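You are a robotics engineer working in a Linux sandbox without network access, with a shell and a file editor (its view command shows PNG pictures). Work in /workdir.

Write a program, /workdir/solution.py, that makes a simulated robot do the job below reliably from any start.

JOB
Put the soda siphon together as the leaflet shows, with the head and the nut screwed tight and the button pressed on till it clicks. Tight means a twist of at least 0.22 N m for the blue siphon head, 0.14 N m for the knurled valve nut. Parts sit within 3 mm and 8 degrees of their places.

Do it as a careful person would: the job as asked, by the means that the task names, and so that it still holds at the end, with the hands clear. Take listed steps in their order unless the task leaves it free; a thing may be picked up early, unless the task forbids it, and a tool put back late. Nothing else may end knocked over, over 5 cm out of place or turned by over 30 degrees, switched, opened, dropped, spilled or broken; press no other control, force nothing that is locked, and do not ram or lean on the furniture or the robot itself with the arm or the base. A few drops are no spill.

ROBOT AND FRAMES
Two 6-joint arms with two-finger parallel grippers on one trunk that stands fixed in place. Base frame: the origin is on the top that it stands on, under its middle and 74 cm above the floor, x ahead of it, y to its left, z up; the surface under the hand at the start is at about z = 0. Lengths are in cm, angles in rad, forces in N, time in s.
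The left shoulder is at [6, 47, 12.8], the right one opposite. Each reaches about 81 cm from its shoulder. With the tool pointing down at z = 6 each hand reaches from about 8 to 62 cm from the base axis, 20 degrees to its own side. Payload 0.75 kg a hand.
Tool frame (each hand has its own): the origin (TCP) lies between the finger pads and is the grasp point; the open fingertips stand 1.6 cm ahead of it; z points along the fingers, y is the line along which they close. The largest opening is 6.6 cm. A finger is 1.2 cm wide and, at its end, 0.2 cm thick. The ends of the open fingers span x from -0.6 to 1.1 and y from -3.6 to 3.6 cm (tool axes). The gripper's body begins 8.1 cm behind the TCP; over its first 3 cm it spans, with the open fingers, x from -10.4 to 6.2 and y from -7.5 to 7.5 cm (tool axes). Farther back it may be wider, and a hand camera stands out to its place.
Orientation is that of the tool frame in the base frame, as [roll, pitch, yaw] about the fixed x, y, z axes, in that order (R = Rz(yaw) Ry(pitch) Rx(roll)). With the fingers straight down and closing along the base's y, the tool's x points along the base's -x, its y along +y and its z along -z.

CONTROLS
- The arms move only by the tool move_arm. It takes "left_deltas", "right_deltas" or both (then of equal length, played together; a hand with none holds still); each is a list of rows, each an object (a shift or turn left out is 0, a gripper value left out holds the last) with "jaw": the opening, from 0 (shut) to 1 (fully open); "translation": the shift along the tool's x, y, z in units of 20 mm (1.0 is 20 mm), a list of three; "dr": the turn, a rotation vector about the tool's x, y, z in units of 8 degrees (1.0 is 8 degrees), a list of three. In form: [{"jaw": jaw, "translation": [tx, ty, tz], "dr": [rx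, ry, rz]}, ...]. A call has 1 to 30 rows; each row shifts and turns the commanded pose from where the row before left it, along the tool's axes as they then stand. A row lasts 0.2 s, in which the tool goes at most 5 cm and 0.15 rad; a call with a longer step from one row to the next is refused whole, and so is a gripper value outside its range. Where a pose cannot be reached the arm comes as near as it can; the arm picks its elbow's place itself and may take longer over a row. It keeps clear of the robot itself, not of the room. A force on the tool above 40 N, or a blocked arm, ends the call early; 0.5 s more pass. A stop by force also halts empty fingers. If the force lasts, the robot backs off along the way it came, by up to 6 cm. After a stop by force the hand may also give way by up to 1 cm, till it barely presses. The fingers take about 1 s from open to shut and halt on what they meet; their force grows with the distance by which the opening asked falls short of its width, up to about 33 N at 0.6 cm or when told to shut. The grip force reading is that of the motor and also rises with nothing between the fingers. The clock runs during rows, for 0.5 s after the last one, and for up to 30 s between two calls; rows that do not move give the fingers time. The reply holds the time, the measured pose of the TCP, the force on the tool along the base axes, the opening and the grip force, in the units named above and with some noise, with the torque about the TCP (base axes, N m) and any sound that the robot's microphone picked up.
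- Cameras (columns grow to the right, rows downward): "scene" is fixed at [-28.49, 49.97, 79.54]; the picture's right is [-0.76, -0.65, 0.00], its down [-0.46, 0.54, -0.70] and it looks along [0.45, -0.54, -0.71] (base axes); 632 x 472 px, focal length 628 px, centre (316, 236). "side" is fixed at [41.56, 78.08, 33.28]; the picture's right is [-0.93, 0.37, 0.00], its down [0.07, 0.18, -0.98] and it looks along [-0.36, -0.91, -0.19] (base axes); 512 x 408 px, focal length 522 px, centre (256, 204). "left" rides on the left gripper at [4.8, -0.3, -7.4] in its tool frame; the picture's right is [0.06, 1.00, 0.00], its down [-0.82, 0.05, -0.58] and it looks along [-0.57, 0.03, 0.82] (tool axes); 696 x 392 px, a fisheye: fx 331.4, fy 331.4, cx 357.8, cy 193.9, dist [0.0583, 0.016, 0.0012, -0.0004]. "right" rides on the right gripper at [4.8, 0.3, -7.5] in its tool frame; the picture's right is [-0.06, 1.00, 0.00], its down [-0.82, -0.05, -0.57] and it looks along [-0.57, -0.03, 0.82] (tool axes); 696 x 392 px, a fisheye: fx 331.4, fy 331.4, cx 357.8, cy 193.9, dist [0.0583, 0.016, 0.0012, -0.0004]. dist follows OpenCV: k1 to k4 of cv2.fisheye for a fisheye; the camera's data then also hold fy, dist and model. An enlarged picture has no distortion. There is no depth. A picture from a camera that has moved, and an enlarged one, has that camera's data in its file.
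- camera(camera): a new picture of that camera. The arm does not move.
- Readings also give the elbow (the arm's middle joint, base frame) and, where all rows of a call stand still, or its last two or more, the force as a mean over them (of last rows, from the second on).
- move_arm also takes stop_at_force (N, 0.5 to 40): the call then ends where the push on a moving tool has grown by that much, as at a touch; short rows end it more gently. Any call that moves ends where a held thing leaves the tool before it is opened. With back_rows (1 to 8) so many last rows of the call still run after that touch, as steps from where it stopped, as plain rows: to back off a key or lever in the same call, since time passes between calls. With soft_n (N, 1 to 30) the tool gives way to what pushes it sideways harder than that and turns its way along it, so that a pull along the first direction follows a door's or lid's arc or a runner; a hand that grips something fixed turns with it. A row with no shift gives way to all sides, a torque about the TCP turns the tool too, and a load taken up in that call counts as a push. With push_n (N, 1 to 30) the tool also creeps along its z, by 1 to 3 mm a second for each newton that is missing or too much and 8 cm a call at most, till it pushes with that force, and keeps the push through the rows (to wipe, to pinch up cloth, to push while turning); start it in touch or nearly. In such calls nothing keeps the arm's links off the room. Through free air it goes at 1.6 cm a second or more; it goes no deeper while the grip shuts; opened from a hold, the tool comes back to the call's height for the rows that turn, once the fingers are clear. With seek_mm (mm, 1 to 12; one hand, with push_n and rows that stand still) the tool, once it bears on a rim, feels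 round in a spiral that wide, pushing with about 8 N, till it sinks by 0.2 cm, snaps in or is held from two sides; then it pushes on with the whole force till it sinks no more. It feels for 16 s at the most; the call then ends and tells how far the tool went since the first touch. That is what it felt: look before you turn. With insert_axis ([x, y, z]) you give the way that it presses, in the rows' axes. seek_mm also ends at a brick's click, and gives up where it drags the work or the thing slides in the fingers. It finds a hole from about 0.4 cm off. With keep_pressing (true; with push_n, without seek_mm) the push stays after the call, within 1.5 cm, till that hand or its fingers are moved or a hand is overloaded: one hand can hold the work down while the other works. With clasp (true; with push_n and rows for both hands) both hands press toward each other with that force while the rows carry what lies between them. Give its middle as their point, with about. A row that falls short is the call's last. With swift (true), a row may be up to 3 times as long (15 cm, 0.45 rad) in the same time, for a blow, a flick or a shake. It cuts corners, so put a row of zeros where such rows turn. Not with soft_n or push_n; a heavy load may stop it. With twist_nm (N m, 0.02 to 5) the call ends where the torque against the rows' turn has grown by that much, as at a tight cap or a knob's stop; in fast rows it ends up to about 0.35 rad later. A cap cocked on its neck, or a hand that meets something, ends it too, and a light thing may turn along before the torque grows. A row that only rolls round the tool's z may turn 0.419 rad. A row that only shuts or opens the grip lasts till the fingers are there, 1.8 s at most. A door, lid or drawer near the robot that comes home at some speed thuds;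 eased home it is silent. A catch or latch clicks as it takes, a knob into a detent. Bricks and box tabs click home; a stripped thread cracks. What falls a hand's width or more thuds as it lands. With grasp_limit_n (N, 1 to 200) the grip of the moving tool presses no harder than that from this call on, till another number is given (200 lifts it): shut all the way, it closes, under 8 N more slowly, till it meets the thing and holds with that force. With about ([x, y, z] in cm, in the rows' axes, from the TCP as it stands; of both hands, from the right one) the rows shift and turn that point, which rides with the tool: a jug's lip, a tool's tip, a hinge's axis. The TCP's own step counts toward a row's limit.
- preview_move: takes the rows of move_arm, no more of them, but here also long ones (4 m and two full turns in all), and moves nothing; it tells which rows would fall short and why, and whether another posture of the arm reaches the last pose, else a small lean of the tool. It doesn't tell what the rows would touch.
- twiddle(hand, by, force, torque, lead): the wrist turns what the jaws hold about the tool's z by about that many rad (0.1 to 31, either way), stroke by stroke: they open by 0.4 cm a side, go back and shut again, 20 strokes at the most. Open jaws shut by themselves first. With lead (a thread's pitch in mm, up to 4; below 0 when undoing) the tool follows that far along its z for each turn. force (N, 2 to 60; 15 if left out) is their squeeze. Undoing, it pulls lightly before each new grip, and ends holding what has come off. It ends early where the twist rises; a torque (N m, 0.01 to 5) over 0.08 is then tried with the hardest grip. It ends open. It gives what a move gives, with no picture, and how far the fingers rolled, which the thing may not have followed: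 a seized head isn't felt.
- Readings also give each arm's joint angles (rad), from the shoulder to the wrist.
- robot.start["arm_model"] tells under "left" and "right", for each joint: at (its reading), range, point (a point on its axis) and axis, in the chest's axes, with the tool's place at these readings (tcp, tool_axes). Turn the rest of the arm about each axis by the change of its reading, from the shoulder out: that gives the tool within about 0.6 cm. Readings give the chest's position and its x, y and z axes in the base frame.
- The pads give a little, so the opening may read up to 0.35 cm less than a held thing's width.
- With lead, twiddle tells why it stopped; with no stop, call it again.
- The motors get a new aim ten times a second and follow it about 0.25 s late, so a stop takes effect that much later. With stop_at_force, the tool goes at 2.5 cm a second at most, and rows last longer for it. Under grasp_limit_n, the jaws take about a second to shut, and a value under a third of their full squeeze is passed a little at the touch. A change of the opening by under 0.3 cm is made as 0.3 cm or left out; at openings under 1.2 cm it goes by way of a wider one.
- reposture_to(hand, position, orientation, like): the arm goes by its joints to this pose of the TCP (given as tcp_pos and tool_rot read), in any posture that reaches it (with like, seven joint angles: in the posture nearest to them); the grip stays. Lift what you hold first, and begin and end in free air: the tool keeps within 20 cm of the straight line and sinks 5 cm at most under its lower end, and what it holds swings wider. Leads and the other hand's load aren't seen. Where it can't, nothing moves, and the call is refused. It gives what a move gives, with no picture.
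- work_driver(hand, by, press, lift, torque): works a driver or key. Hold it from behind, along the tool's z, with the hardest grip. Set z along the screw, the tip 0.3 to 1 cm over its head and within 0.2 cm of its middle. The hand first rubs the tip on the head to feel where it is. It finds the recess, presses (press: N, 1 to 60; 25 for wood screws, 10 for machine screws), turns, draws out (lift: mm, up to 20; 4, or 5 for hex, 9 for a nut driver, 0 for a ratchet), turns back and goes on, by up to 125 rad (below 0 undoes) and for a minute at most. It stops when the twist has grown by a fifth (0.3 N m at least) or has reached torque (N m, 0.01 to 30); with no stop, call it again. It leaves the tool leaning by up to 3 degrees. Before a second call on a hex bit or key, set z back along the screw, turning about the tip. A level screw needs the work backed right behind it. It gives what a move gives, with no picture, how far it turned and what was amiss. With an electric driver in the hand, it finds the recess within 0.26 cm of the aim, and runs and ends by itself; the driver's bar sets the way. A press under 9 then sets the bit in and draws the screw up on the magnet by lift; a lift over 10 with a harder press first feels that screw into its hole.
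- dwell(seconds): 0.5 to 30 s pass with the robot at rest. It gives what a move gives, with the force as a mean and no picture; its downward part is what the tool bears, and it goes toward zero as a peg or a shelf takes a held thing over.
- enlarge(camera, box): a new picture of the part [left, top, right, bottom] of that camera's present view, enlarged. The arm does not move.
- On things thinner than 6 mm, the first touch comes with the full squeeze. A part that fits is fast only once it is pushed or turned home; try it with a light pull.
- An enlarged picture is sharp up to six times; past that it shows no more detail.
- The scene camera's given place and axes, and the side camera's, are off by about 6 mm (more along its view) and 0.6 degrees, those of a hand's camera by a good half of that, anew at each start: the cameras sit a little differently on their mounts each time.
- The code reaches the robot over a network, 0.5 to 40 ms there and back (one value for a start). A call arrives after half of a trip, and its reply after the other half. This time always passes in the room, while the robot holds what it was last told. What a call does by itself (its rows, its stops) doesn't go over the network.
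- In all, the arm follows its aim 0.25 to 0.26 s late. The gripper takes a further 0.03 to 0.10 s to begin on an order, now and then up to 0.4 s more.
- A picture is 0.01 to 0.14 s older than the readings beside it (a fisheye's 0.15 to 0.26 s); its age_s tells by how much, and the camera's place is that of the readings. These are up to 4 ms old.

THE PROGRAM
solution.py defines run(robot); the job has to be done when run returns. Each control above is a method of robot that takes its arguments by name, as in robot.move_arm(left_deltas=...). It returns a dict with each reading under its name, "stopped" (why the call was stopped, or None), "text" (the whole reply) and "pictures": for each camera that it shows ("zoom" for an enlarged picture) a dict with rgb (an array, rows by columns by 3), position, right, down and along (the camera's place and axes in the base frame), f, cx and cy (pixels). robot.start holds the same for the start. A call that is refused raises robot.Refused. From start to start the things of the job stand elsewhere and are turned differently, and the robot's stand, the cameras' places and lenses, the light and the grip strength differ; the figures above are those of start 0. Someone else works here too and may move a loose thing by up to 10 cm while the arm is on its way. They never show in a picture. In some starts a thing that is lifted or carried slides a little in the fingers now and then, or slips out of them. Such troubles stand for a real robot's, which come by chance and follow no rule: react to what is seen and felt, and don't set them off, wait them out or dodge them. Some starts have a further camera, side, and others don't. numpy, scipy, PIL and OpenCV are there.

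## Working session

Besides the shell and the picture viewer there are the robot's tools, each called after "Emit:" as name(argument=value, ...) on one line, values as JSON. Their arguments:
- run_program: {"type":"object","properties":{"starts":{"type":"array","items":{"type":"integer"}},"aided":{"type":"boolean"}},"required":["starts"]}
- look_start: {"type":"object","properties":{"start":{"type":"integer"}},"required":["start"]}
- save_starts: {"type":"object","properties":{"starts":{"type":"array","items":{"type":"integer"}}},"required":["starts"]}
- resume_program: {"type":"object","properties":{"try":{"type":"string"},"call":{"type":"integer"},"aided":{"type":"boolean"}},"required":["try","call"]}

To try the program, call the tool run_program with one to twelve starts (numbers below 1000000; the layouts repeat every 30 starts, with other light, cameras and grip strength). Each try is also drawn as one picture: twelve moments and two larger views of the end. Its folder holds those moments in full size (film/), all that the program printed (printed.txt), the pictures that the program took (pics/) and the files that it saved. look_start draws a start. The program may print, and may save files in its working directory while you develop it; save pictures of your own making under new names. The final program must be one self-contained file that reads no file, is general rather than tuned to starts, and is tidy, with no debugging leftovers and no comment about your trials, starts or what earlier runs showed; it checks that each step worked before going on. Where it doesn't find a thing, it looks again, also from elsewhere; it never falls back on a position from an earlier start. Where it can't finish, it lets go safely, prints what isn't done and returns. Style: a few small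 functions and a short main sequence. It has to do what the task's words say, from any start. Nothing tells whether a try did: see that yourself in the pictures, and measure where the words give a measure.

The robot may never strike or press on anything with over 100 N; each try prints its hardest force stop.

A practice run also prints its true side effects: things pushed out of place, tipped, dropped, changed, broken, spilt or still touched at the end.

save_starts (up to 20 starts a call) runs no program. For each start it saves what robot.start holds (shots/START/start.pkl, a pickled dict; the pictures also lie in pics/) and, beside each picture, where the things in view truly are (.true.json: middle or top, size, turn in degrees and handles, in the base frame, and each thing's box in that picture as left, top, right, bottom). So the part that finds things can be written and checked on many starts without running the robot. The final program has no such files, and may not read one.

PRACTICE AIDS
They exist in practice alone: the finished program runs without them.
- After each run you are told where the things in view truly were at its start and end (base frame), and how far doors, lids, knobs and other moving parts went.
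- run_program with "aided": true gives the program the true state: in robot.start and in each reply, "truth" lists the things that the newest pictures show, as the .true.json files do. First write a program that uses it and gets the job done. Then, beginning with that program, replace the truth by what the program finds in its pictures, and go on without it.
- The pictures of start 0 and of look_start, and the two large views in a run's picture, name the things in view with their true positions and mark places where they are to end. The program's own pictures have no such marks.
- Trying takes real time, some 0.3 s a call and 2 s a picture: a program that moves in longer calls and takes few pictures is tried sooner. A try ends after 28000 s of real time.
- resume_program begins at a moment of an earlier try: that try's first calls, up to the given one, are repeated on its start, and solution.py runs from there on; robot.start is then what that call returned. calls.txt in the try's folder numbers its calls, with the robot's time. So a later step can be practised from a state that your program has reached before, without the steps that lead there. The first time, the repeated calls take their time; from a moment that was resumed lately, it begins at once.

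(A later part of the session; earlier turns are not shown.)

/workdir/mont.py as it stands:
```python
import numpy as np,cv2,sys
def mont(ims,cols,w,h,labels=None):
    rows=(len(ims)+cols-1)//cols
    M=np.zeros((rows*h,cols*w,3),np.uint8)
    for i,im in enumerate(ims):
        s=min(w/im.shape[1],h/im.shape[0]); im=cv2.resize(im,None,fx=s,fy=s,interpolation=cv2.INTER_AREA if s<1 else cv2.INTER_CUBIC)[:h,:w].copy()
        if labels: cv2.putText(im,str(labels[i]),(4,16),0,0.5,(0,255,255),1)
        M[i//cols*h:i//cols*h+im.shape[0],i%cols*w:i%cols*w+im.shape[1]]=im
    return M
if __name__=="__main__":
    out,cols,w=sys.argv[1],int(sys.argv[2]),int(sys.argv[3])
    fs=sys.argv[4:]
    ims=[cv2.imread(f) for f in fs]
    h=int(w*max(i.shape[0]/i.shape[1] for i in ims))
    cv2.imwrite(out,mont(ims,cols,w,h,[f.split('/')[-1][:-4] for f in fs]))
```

```bash
cd /workdir && cat off.py; diff src_v2/08_handling.py src/08_handling.py | grep -n -i "seal\|grip\|squeez" | head -20; grep -n "seal" runs/025_start6[45]/out.txt | cut -c1-220 | head -30
```

```text
# offline helpers
import glob,pickle,sys,time,json,os
for f in sorted(glob.glob('/workdir/src/[01]*.py')): exec(compile(open(f).read(),f,'exec'))
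np.set_printoptions(precision=2,suppress=True,linewidth=200)
from mont import mont
class FakeArm(Arm):
    def __init__(s,side):
        s.heard="";s.side=side;s.offsets=np.zeros(6);s.mount=np.zeros(6);s.aim=s.goal=np.zeros(6);s.load=0;s.held=None;s.wall=57;s.way=np.zeros(6)
def load(run,arms=None):
    "all pictures of a run as Views (attribute n = call number)"
    log=pickle.load(open(run+'/log.pkl','rb'));arms=arms or [FakeArm('left'),FakeArm('right')];views=[];truth={};files=[f for f in sorted(glob.glob(run+'/pics/*.png'),key=lambda f:int(os.path.basename(f).split('_')[0])) if not os.path.basename(f).startswith('000_')]
    files=files[len(files)-sum(n in('camera','enlarge') for n,_,_ in log):]
    for i,(name,k,r) in enumerate(log):
        if 'left_tcp_pos' in r:
            for a in arms: a.note(r)
        for t in r.get('truth') or []: truth[t['name'].split()[-1]]=t
        if name in('camera','enlarge'):
            c='zoom' if name=='enlarge' else k['camera'];p=dict(r['pictures'][c])
            f=files.pop(0);assert f.endswith(c+'.png'),(f,c)
            if 'rgb' not in p: p['rgb']=cv2.imread(f)[...,::-1].copy()
            arm={'left':arms[0],'right':arms[1]}.get(k['camera'])
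            v=View(p,arm);v.n=k.get('n',i);v.file=f;v.cam=k['camera'];v.truth=dict(truth);v.opening=arm.opening if arm else None;views.append(v)
    return arms,views,truth
def draw(v,parts,blockers=(),im=None,col=(0,255,0)):
    im=np.ascontiguousarray(np.clip(255*(v.rgb[...,::-1]/255.)**.8,0,255).astype(np.uint8)) if im is None else im
    for p in parts:
        pts,_=p.edges(v,[b for b in list(blockers)+list(parts) if b is not p])
        for u in v.project(pts): cv2.circle(im,(int(round(u[0]*4)),int(round(u[1]*4))),5,col,-1,cv2.LINE_AA,2)
    return im
def calarms(f):
    d={};exec(open(f).read(),d);arms=[FakeArm('left'),FakeArm('right')]
    for a,(o,m) in zip(arms,d['CAL']): a.offsets=np.array(o);a.mount=np.array(m)
    return arms
def loadcal(run):
    arms=[FakeArm('left'),FakeArm('right')]
    cal=eval([l for l in open(run+'/out.txt') if l.startswith('CAL')][0][4:])
    for a,(o,m) in zip(arms,cal): a.offsets=np.array(o);a.mount=np.array(m)
    return load(run,arms)
import base64,zlib
def ck(f):
    d={};exec(open(f).read(),d);return pickle.loads(zlib.decompress(base64.b64decode(d['CK'])))
def loadck(run,f=None):
    st=ck(f or sorted(glob.glob(run+'/ck_*.txt'))[0]);arms=[FakeArm('left'),FakeArm('right')]
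    for a,d in zip(arms,st['arms']): a.offsets,a.mount,a.wood,a.unhidden=d['offsets'],d['mount'],d['wood'],np.float32(d['unhidden'])
    return load(run,arms)
class VF(Fingers):
    def __init__(s,v): (s.p,s.R),s.opening=v.tool,v.opening
def log(*a): print(*a,end=' ')
def bench_of(f):
    st=ck(f);b=Bench.__new__(Bench);b.arms=[FakeArm('left'),FakeArm('right')];b.slack=0
    b.parts={k:Part(*v) for k,v in st['parts'].items()}; b.fixtures=np.float64(st['fixtures']); b.main=b.arms[st['main']]; b.helper=b.other(b.main); b.__dict__.update(st['extra'])
    for a,d in zip(b.arms,st['arms']): a.__dict__.update(d); a.held=None if d['held'] is None else Part(*d['held'])
    return b
2:< GRIP_WIDTH = {"bottle": 3.5, "tube": 1.2, "seal": 2.8, "head": 4.8, "pin": 0.6, "nut": 3.1, "button": 2.6}
3:< SHUT_TO = {"seal": 2.6}  # a light grip that keeps it round
5:> GRIP_WIDTH = {"bottle": 3.5, "tube": 1.2, "seal": 2.7, "head": 4.8, "pin": 0.6, "nut": 3.1, "button": 2.6}
9:> LYING = {"tube": (1.51, 0.5), "seal": (1.57, 1.5), "head": (1.83, 3.1), "pin": (1.57, 0.56), "nut": (1.57, 1.56),
14:>         self.misses = []  # the last grips that came to nothing: arm, place, tool's axes
146:<     point = part.at(GRIP_HEIGHT[part.name])
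151:>     R, point = pointing(heading, lean), part.at(GRIP_HEIGHT[part.name])
180:<     if abs(arm.jaws(SHUT_TO.get(part.name, 0.0)) - GRIP_WIDTH[part.name]) > 0.45:
182:>     if abs(arm.jaws(0) - GRIP_WIDTH[part.name]) > 0.45:
262:<         held = in_hand(part, *grip_pose(part, heading, lean))
264:>         pose = grip_pose(part, heading, lean)
runs/025_start64/out.txt:39:CHECKPOINT seal0 call 122 t 206.5
runs/025_start64/out.txt:40:find seal 126 [ 4.   10.    0.45] [ 3.66  9.75 -0.04] [0. 0. 1.] 0.78 terr [-0.04 -0.05 -0.09] tilt 0
runs/025_start64/out.txt:42:move seal left (np.float64(-1.3984132745844429), 0.3) [ 5.15 12.26  1.83] [-1.6  34.76  1.83 -0.5   0.3 ]
runs/025_start64/out.txt:43:pick seal 129 left -1.4 0.3 [ 3.68  9.72 -0.04] [ 0.02 -0.02 -0.  ] 0.74 terr [-0.02 -0.08 -0.09] tilt 0
runs/025_start64/out.txt:45:pick seal 132 left -1.4 0.3 [ 3.66  9.7  -0.09] [-0.01 -0.04 -0.05] 0.77 terr [-0.04 -0.1  -0.14] tilt 0
runs/025_start64/out.txt:53:find seal 150 [ 5.02 11.83  0.45] [ 5.3  11.86 -0.04] [0. 0. 1.] 0.77 terr [-0.   -0.04 -0.09] tilt 0
runs/025_start64/out.txt:55:pick seal 153 left 1.23 0 [ 5.23 12.08 -0.08] [-0.06  0.22 -0.04] 0.86 terr [-0.07  0.18 -0.13] tilt 0
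runs/025_start64/out.txt:57:pick seal 156 left 1.23 0 [ 5.23 12.07 -0.06] [-0.07  0.21 -0.02] 0.86 terr [-0.07  0.17 -0.11] tilt 0
runs/025_start64/out.txt:62:CHECKPOINT seal_held call 159 t 258.7
runs/025_start64/out.txt:63:held seal 163 [-0.2   0.06  1.96] [ 0.01 -0.   -1.  ] was [0.03 0.   1.8 ] [ 0. -0. -1.] 0.65 terr [ 0.13  0.12 -0.33] tilt 1
runs/025_start64/out.txt:72:CHECKPOINT seal_on call 177 t 283.5
runs/025_start64/out.txt:73:stack 180 [26.02 25.7   0.03] [-0.11 -0.04  0.03] 0.53 terr [-0.08  0.2  -0.02] tilt 0 [('seal', np.float64(18.68), 18.5, 9)] -82.0
runs/025_start64/out.txt:80:tamp seal miss 0.54 [18.5, 19.5] 1 [-0.1  0.  10.2]
runs/025_start64/out.txt:85:tamp seal miss -0.11 [17.9, 18.8] 0 [-0.1  0.1  9.6]
runs/025_start64/out.txt:111:stack 241 [25.88 25.69  0.04] [-0.14 -0.01  0.04] 0.65 terr [-0.22  0.19 -0.01] tilt 0 [('seal', 18.0, 17.9, 0)] -82.0
runs/025_start65/out.txt:44:CHECKPOINT seal0 call 141 t 242.7
runs/025_start65/out.txt:45:find seal 145 [ 21.5  -14.5    0.45] [ 21.87 -14.85  -0.02] [0. 0. 1.] 0.65 terr [ 0.07 -0.05 -0.07] tilt 0
runs/025_start65/out.txt:47:pick seal 149 right 1.58 0 [ 21.76 -14.76  -0.06] [-0.12  0.08 -0.04] 0.67 terr [-0.04  0.04 -0.11] tilt 0
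runs/025_start65/out.txt:49:pick seal 152 right 1.58 0 [ 21.76 -14.78  -0.06] [-0.11  0.06 -0.04] 0.66 terr [-0.04  0.02 -0.11] tilt 0
runs/025_start65/out.txt:54:CHECKPOINT seal_held call 156 t 268.0
runs/025_start65/out.txt:55:held seal 159 [-0.09  0.12  1.87] [ 0.03  0.   -1.  ] was [-0.03  0.    1.65] [ 0. -0. -1.] 0.71 terr [ 0.16  0.14 -0.28] tilt 0
runs/025_start65/out.txt:68:CHECKPOINT seal_on call 176 t 291.5
runs/025_start65/out.txt:69:stack 179 [ 27.67 -25.22   0.05] [-0.07 -0.02  0.05] 0.58 terr [0.07 0.08 0.  ] tilt 0 [('seal', np.float64(18.15), 18.3, 11)] -133.0
runs/025_start65/out.txt:77:tamp seal miss 0.08 [18.0, 19.0] 0 [-0.2 -0.1  9.7]
runs/025_start65/out.txt:105:stack 240 [ 27.57 -25.47  -0.03] [-0.1  -0.25 -0.03] 0.52 terr [-0.03 -0.17 -0.08] tilt 0 [('seal', 18.0, 18.0, 0)] -133.0
runs/025_start65/out.txt:122:stack 262 [ 27.56 -25.44  -0.01] [-0.01  0.04 -0.01] 0.57 terr [-0.04 -0.14 -0.06] tilt 0 [('seal', 18.0, 18.0, 0)] -134.0
runs/025_start65/out.txt:139:stack 281 [ 27.49 -25.49  -0.07] [-0.07 -0.05 -0.07] 0.58 terr [-0.11 -0.19 -0.12] tilt 0 [('seal', 18.0, 18.0, 0)] -134.0
runs/025_start65/out.txt:231:TROUBLE 428 neither arm has room to move the nut {'bottle': ([27.2, -26.7, 8.8], 0), 'tube': ([27.2, -26.7, 10.3], 0), 'seal': ([27.2, -26.7, 18.3], 0), 'pin': ([27.2, -26.8, 22.5], 0), 'head
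runs/025_start65/out.txt:307:TROUBLE 548 the button is no longer where it was {'bottle': ([26.8, -27.5, 8.8], 0), 'tube': ([26.9, -27.5, 10.3], 0), 'seal': ([26.8, -27.5, 18.3], 0), 'pin': ([26.8, -27.5, 22.5], 0), 'head
```

```bash
cd /workdir && grep -h "TROUBLE" runs/02[2-5]*/out.txt | cut -c1-130 | sed 's/{.*//' | head -60; grep -n -A16 "pick seal" runs/025_start6[0-9]/out.txt | grep "gripped\|lifted" | cut -c1-200
```

```text
TROUBLE 199 the tube does not go on 
TROUBLE 207 the tube does not go on 
TROUBLE 204 the fingers missed the seal 
TROUBLE 465 the right arm was stopped: stopped in row 7 (right hand): the force on the tool passed its limit at 40 N (the readings
TROUBLE 156 the tube finds nothing under it 
TROUBLE 33 the fingers missed the seal 
TROUBLE 357 the nut can't be brought to the main arm 
TROUBLE 471 the nut can't be brought to the main arm 
TROUBLE 585 the nut can't be brought to the main arm 
TROUBLE 705 the nut can't be brought to the main arm 
TROUBLE 821 the nut can't be brought to the main arm 
TROUBLE 428 neither arm has room to move the nut 
TROUBLE 548 the button is no longer where it was 
TROUBLE 188 the fingers missed the head 
TROUBLE 189 the right arm was stopped: stopped in row 1 (right hand): the held thing left the tool; the commanded pose is now the 
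TROUBLE 207 the fingers missed the head 
TROUBLE 225 the fingers missed the head 
TROUBLE 243 the fingers missed the head 
TROUBLE 261 the fingers missed the head 
TROUBLE 168 the left arm was stopped: stopped in row 2 (left hand): the held thing left the tool; the commanded pose is now the me
TROUBLE 195 the left arm was stopped: stopped in row 4 (left hand): the held thing left the tool; the commanded pose is now the me
TROUBLE 256 the seal is not home 
TROUBLE 267 the seal is not home 
TROUBLE 281 the seal is not home 
TROUBLE 295 the seal is not home 
TROUBLE 147 the left arm was stopped: stopped in row 2 (left hand): the held thing left the tool; the commanded pose is now the me
TROUBLE 174 the left arm was stopped: stopped in row 3 (left hand): the held thing left the tool; the commanded pose is now the me
TROUBLE 247 the right arm was stopped: stopped in row 7 (right hand): the held thing left the tool; the commanded pose is now the 
TROUBLE 318 the left arm was stopped: stopped in row 6 (left hand): the held thing left the tool; the commanded pose is now the me
TROUBLE 124 neither arm has room to move the seal 
TROUBLE 232 the bottle can't be brought to the main arm 
TROUBLE 342 the bottle can't be brought to the main arm 
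TROUBLE 451 the bottle can't be brought to the main arm 
TROUBLE 561 the bottle can't be brought to the main arm 
TROUBLE 673 the bottle can't be brought to the main arm 
runs/025_start64/out.txt-48-[137] gripped p [ 3.63 10.12  1.91] e [0.02 0.13 0.18] er [0.17 0.06 0.19] lag [ 3  7 11 -7  3 11] F [0.4, -3.9, 12.5] M [0.16, -0.02, 0.02] o 2.71 5.1
runs/025_start64/out.txt-49-[138] lifted p [3.44 9.84 4.75] e [-0.16 -0.15  0.02] er [ 0.01 -0.09 -0.08] lag [ -2 -35  -9   7   0 -10] F [-0.8, -2.7, -9.8] M [-0.38, 0.02, -0.06] o 2.64 2.0
runs/025_start64/out.txt-60-[158] gripped p [ 5.47 12.02  1.74] e [ 0.24 -0.05  0.08] er [-0.24 -0.01  0.36] lag [ 3  1  1  3 -2  4] F [0.4, 2.8, 6.9] M [-0.15, -0.01, 0.03] o 2.76 4.7
runs/025_start64/out.txt-61-[159] lifted p [ 5.05 11.91  4.67] e [-0.18 -0.16  0.01] er [-0.05  0.11  0.4 ] lag [ -1 -35 -10   1   5  -6] F [0.2, -1.2, -10.2] M [-0.45, 0.1, 0.04] o 2.71 3.8
runs/025_start65/out.txt-52-[155] gripped p [ 21.71 -14.81   1.59] e [-0.06 -0.02 -0.07] er [-0.11 -0.01 -0.  ] lag [ 2 -3  0  4  4  3] F [1.9, -0.3, 6.3] M [0.09, -0.03, -0.01] o 2.73 4.5
runs/025_start65/out.txt-53-[156] lifted p [ 21.84 -14.77   4.62] e [ 0.07  0.02 -0.04] er [ 0.14  0.12 -0.11] lag [  0 -34 -15  -1   7   0] F [-1.1, -2.0, -9.7] M [0.26, -0.2, 0.02] o 2.69 4.0
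runs/025_start66/out.txt-46-[134] gripped p [15.1   4.59  1.58] e [ 0.15 -0.   -0.05] er [-0.16 -0.31  0.1 ] lag [-2 -5 -1  3  1  0] F [1.2, -2.5, 7.8] M [0.24, 0.12, -0.02] o 2.74 2.7
runs/025_start66/out.txt-47-[135] lifted p [14.97  4.62  4.37] e [ 0.02  0.02 -0.27] er [0.21 0.08 0.15] lag [ -3 -44 -16   2   7  -5] F [-0.9, 1.8, -10.1] M [-0.3, -0.09, -0.03] o 2.74 3.1
runs/025_start67/out.txt-48-[136] gripped p [37.98 24.02  2.07] e [-0.19 -0.22  0.23] er [-0.12 -0.23 -0.98] lag [  4  21   3  -4 -15   1] F [-3.9, 4.7, 25.0] M [0.36, 0.52, -0.2] o 2.72 7.6
runs/025_start67/out.txt-49-[137] lifted p [38.33 24.4   4.82] e [ 0.17  0.16 -0.02] er [ 0.1  -0.15 -0.07] lag [  1 -34 -14  -1   4   9] F [-1.4, 0.1, -10.1] M [-0.2, -0.29, 0.1] o 2.72 4.1
runs/025_start67/out.txt-60-[158] gripped p [27.66 16.85  1.75] e [0.27 0.1  0.06] er [-0.06 -0.2  -0.15] lag [10 -1  4  8 -5  4] F [4.5, 1.0, 8.0] M [0.19, -0.06, -0.03] o 2.65 4.7
runs/025_start67/out.txt-61-[159] lifted p [27.36 16.62  4.7 ] e [-0.03 -0.13  0.01] er [0.22 0.13 0.15] lag [  1 -38  -8   3  -3  -2] F [0.2, 0.9, -9.2] M [-0.26, -0.27, -0.03] o 2.69 5.6
runs/025_start67/out.txt-83-[194] gripped p [27.49 16.87  1.75] e [0.09 0.01 0.09] er [-0.09 -0.15 -0.27] lag [ 4  3  4 -1 -8  2] F [3.3, -3.2, 13.0] M [0.31, 0.36, 0.05] o 2.69 7.2
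runs/025_start67/out.txt-98-[220] gripped p [27.7  16.88  1.74] e [0.27 0.07 0.09] er [-0.19 -0.21 -0.01] lag [10  7  4  7 -8  9] F [1.7, 0.5, 18.4] M [0.55, 0.14, 0.02] o 2.79 5.7
runs/025_start67/out.txt-99-[221] lifted p [27.37 16.66  4.65] e [-0.06 -0.14 -0.01] er [ 0.1  -0.09  0.13] lag [ -1 -36 -12   6   3  -5] F [-0.6, 1.5, -9.4] M [-0.3, -0.18, -0.02] o 2.58 0.1
runs/025_start68/out.txt-46-[133] gripped p [35.2  27.19  1.77] e [-0.11 -0.04  0.1 ] er [-0.04  0.09 -0.27] lag [-6  9  2 -4  2  0] F [2.4, -3.5, 16.1] M [0.25, 0.36, -0.08] o 2.7 6.1
runs/025_start68/out.txt-47-[134] lifted p [35.39 27.35  4.6 ] e [ 0.08  0.12 -0.08] er [-0.02 -0.03  0.37] lag [  1 -33 -17  -3   8   1] F [-1.1, 1.5, -10.1] M [-0.26, -0.33, 0.08] o 2.66 5.0
runs/025_start68/out.txt-80-[193] gripped p [35.29 27.07  1.79] e [-0.03 -0.02  0.12] er [-0.17  0.02 -0.42] lag [ 3 11  2 -6 -6 15] F [-4.0, 3.3, 15.0] M [-0.12, -0.04, -0.12] o 2.81 6.1
runs/025_start68/out.txt-81-[194] lifted p [35.3  27.04  4.63] e [-0.01 -0.05 -0.05] er [0.01 0.05 0.06] lag [  2 -34 -15  -3   5   1] F [-2.8, 0.6, -10.7] M [-0.31, -0.34, 0.01] o 2.66 2.7
```

```bash
cd /workdir; grep -n -i "seal" runs/026_start7[13]/out.txt | cut -c1-240 | sed 's/{.*//' | head -60
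```

```text
runs/026_start71/out.txt:39:CHECKPOINT seal0 call 126 t 224.3
runs/026_start71/out.txt:40:find seal 130 [15.   30.5   0.45] [(np.float64(0.72), np.float64(0.0)), (np.float64(0.32), np.float64(1.5)), (np.float64(0.3), np.float64(1.5))]
runs/026_start71/out.txt:41:found seal [15.   30.95 -0.03] [0. 0. 1.] 0.72 terr [ 0.3  -0.15 -0.08] tilt 0
runs/026_start71/out.txt:42:pick seal 133 left -0.27 0 [15.05 31.06 -0.07] [ 0.05  0.1  -0.04] 0.75 terr [ 0.35 -0.04 -0.12] tilt 0
runs/026_start71/out.txt:43:pick seal 136 left -0.27 0 [16.53 31.18 -0.02] [1.53 0.22 0.01] 0.14 terr [ 9.23  1.78 -0.07] tilt 0
runs/026_start71/out.txt:44:TROUBLE 136 the seal is no longer where it was 
runs/026_start71/out.txt:45:CHECKPOINT seal1 call 136 t 238.4
runs/026_start71/out.txt:46:find seal 140 [15.   30.95  0.42] [(np.float64(0.15), np.float64(1.6)), (np.float64(0.14), np.float64(1.6)), (np.float64(0.14), np.float64(1.6))]
runs/026_start71/out.txt:47:find seal 141 [ 7.8  29.35  0.  ] [(np.float64(0.67), np.float64(0.0)), (np.float64(0.38), np.float64(1.6)), (np.float64(0.37), np.float64(1.6))]
runs/026_start71/out.txt:48:found seal [ 7.51 29.23 -0.03] [0. 0. 1.] 0.67 terr [ 0.21 -0.17 -0.08] tilt 0
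runs/026_start71/out.txt:49:pick seal 144 left -0.86 0 [ 7.51 29.29 -0.08] [-0.    0.06 -0.05] 0.77 terr [ 0.21 -0.11 -0.13] tilt 0
runs/026_start71/out.txt:50:pick seal 147 left -0.86 0 [ 7.5  29.26 -0.08] [-0.01  0.03 -0.06] 0.76 terr [ 0.2  -0.14 -0.13] tilt 0
runs/026_start71/out.txt:54:CHECKPOINT seal_held call 152 t 260.5
runs/026_start71/out.txt:55:held seal 155 [ 0.06 -0.09  1.87] [ 0.04  0.   -1.  ] was [0.13 0.   1.85] [-0. -0. -1.] 0.36 0.38 terr [-0.05 -0.25 -0.23] tilt 0
runs/026_start71/out.txt:64:CHECKPOINT seal_on call 169 t 282.7
runs/026_start71/out.txt:65:stack 172 [ 6.5  16.78 -0.01] [-0.03  0.05 -0.01] 0.49 terr [-0.   -0.12 -0.06] tilt 0 [('seal', np.float64(18.95), 18.5, 11)] 179.0
runs/026_start71/out.txt:77:tamp seal miss -0.10 [17.9, 18.9] 0 [0.  0.2 9.6]
runs/026_start71/out.txt:101:stack 239 [ 6.4  16.9   0.02] [-0.1   0.12  0.02] 0.59 terr [-0.1  -0.   -0.03] tilt 0 [('seal', 18.0, 17.9, 0)] 179.0
runs/026_start71/out.txt:175:TROUBLE 385 the head does not get tight 
runs/026_start73/out.txt:44:CHECKPOINT seal0 call 128 t 215.8
runs/026_start73/out.txt:45:find seal 132 [ 18.5  -13.5    0.45] [(np.float64(0.69), np.float64(0.0)), (np.float64(0.36), np.float64(1.5)), (np.float64(0.35), np.float64(1.5))]
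runs/026_start73/out.txt:46:found seal [ 18.58 -13.46  -0.02] [0. 0. 1.] 0.69 terr [-0.12  0.14 -0.07] tilt 0
runs/026_start73/out.txt:47:pick seal 135 right 1.68 0 [ 18.46 -13.46  -0.08] [-0.12 -0.01 -0.06] 0.83 terr [-0.24  0.14 -0.13] tilt 0
runs/026_start73/out.txt:48:pick seal 138 right 1.68 0 [ 18.47 -13.46  -0.08] [-0.11 -0.   -0.06] 0.83 terr [-0.23  0.14 -0.13] tilt 0
runs/026_start73/out.txt:52:CHECKPOINT seal_held call 141 t 238.4
runs/026_start73/out.txt:53:held seal 144 [-0.77  0.06  3.32] [ 0.14  0.   -0.99] was [0.09 0.   1.78] [-0.01 -0.   -1.  ] 0.34 0.5 terr [-0.    0.99 -1.61] tilt 0
runs/026_start73/out.txt:66:CHECKPOINT seal_on call 161 t 261.9
runs/026_start73/out.txt:67:stack 164 [ 27.25 -22.58   0.04] [ 0.09 -0.08  0.04] 0.53 terr [-0.25  0.22 -0.01] tilt 0 [('seal', np.float64(18.29), 0.0, 0)] 141.0
runs/026_start73/out.txt:74:tamp seal miss -0.54 [0.0, 0.9] 0 [-1.7  8.2 -8.3]
runs/026_start73/out.txt:75:tamp seal miss -0.54 [0.0, 0.9] 0 [-1.7  8.2 -8.3]
runs/026_start73/out.txt:76:tamp seal miss -0.54 [0.0, 0.9] 0 [-1.7  8.2 -8.3]
runs/026_start73/out.txt:77:TROUBLE 174 the seal is not home 
runs/026_start73/out.txt:78:CHECKPOINT seal1 call 174 t 276.0
runs/026_start73/out.txt:79:find seal 178 [ 27.25 -22.58   0.45] [(0.0, np.float64(0.0)), (0.0, np.float64(1.6)), (0.0, np.float64(1.6))]
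runs/026_start73/out.txt:80:find seal 179 [ 24.45 -13.38   0.  ] [(np.float64(0.72), np.float64(0.0)), (np.float64(0.54), np.float64(1.6)), (np.float64(0.51), np.float64(1.6))]
runs/026_start73/out.txt:81:found seal [ 24.6  -14.08   1.49] [ 0.69 -0.73  0.  ] 0.44 terr [-0.89  0.2   0.99] tilt 0
runs/026_start73/out.txt:82:move seal right (np.float64(2.3303395444699615), -0.65) [24.83 -8.96  2.3 ] [ 1.11 42.45  2.3  -0.99 -0.65]
runs/026_start73/out.txt:83:pick seal 182 right 2.33 -0.65 [ 24.55 -13.49   1.49] [-0.05  0.58  0.  ] 0.29 terr [-0.94  0.78  0.98] tilt 0
runs/026_start73/out.txt:84:TROUBLE 182 the seal is no longer where it was 
runs/026_start73/out.txt:85:CHECKPOINT seal2 call 182 t 289.0
runs/026_start73/out.txt:86:find seal 186 [ 24.91 -14.4    1.49] [(np.float64(0.85), np.float64(0.0)), (np.float64(0.38), np.float64(1.6)), (np.float64(0.38), np.float64(1.6))]
runs/026_start73/out.txt:87:found seal [ 25.54 -14.35  -0.06] [0. 0. 1.] 0.85 terr [-0.26  0.25 -0.11] tilt 0
runs/026_start73/out.txt:88:move seal right (np.float64(1.8169804976968555), -0.55) [ 24.74 -10.03   1.85] [ 1.1  41.44  1.85  0.   -0.55]
runs/026_start73/out.txt:89:pick seal 189 right 1.82 -0.55 [ 25.52 -14.49  -0.09] [-0.02 -0.14 -0.03] 0.88 terr [-0.28  0.11 -0.14] tilt 0
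runs/026_start73/out.txt:90:pick seal 192 right 1.82 -0.55 [ 25.51 -14.47  -0.1 ] [-0.03 -0.12 -0.04] 0.89 terr [-0.29  0.13 -0.15] tilt 0
runs/026_start73/out.txt:99:find seal 209 [ 24.52 -10.35   0.45] [(np.float64(0.78), np.float64(0.0)), (np.float64(0.37), np.float64(1.6)), (np.float64(0.35), np.float64(1.6))]
runs/026_start73/out.txt:100:found seal [ 24.43 -10.44  -0.04] [0. 0. 1.] 0.78 terr [-0.17  0.16 -0.09] tilt 0
runs/026_start73/out.txt:101:pick seal 212 right 1.26 0 [ 24.31 -10.33  -0.09] [-0.12  0.11 -0.04] 0.87 terr [-0.29  0.27 -0.14] tilt 0
runs/026_start73/out.txt:102:pick seal 215 right 1.26 0 [ 24.34 -10.36  -0.08] [-0.09  0.08 -0.04] 0.86 terr [-0.26  0.24 -0.13] tilt 0
runs/026_start73/out.txt:106:CHECKPOINT seal_held call 219 t 344.6
runs/026_start73/out.txt:107:held seal 222 [-0.85  0.08  3.32] [ 0.15  0.01 -0.99] was [0.05 0.   1.83] [ 0. -0. -1.] 0.36 0.5 terr [ 0.02  1.06 -1.63] tilt 0
runs/026_start73/out.txt:121:CHECKPOINT seal_on call 240 t 369.2
runs/026_start73/out.txt:122:stack 243 [ 27.22 -22.56   0.04] [-0.02 -0.08  0.04] 0.55 terr [-0.28  0.24 -0.01] tilt 0 [('seal', np.float64(17.51), -74.6, 90)] 141.0
runs/026_start73/out.txt:128:tamp seal miss -0.63 [-74.6, -70.7] 90 [-23.2 -61.3 -81.4]
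runs/026_start73/out.txt:129:tamp seal miss -0.63 [-74.6, -70.7] 90 [-23.2 -61.3 -81.4]
runs/026_start73/out.txt:130:tamp seal miss -0.63 [-74.6, -70.7] 90 [-23.2 -61.3 -81.4]
runs/026_start73/out.txt:131:TROUBLE 255 the seal is not home 
runs/026_start73/out.txt:132:CHECKPOINT seal3 call 255 t 385.0
runs/026_start73/out.txt:133:find seal 259 [ 27.22 -22.56   0.45] [(0.0, np.float64(0.0)), (0.0, np.float64(1.6)), (0.0, np.float64(1.6))]
runs/026_start73/out.txt:134:find seal 263 [ 27.22 -22.56   0.45] [(0.0, np.float64(0.0)), (0.0, np.float64(1.6)), (0.0, np.float64(1.6))]
```

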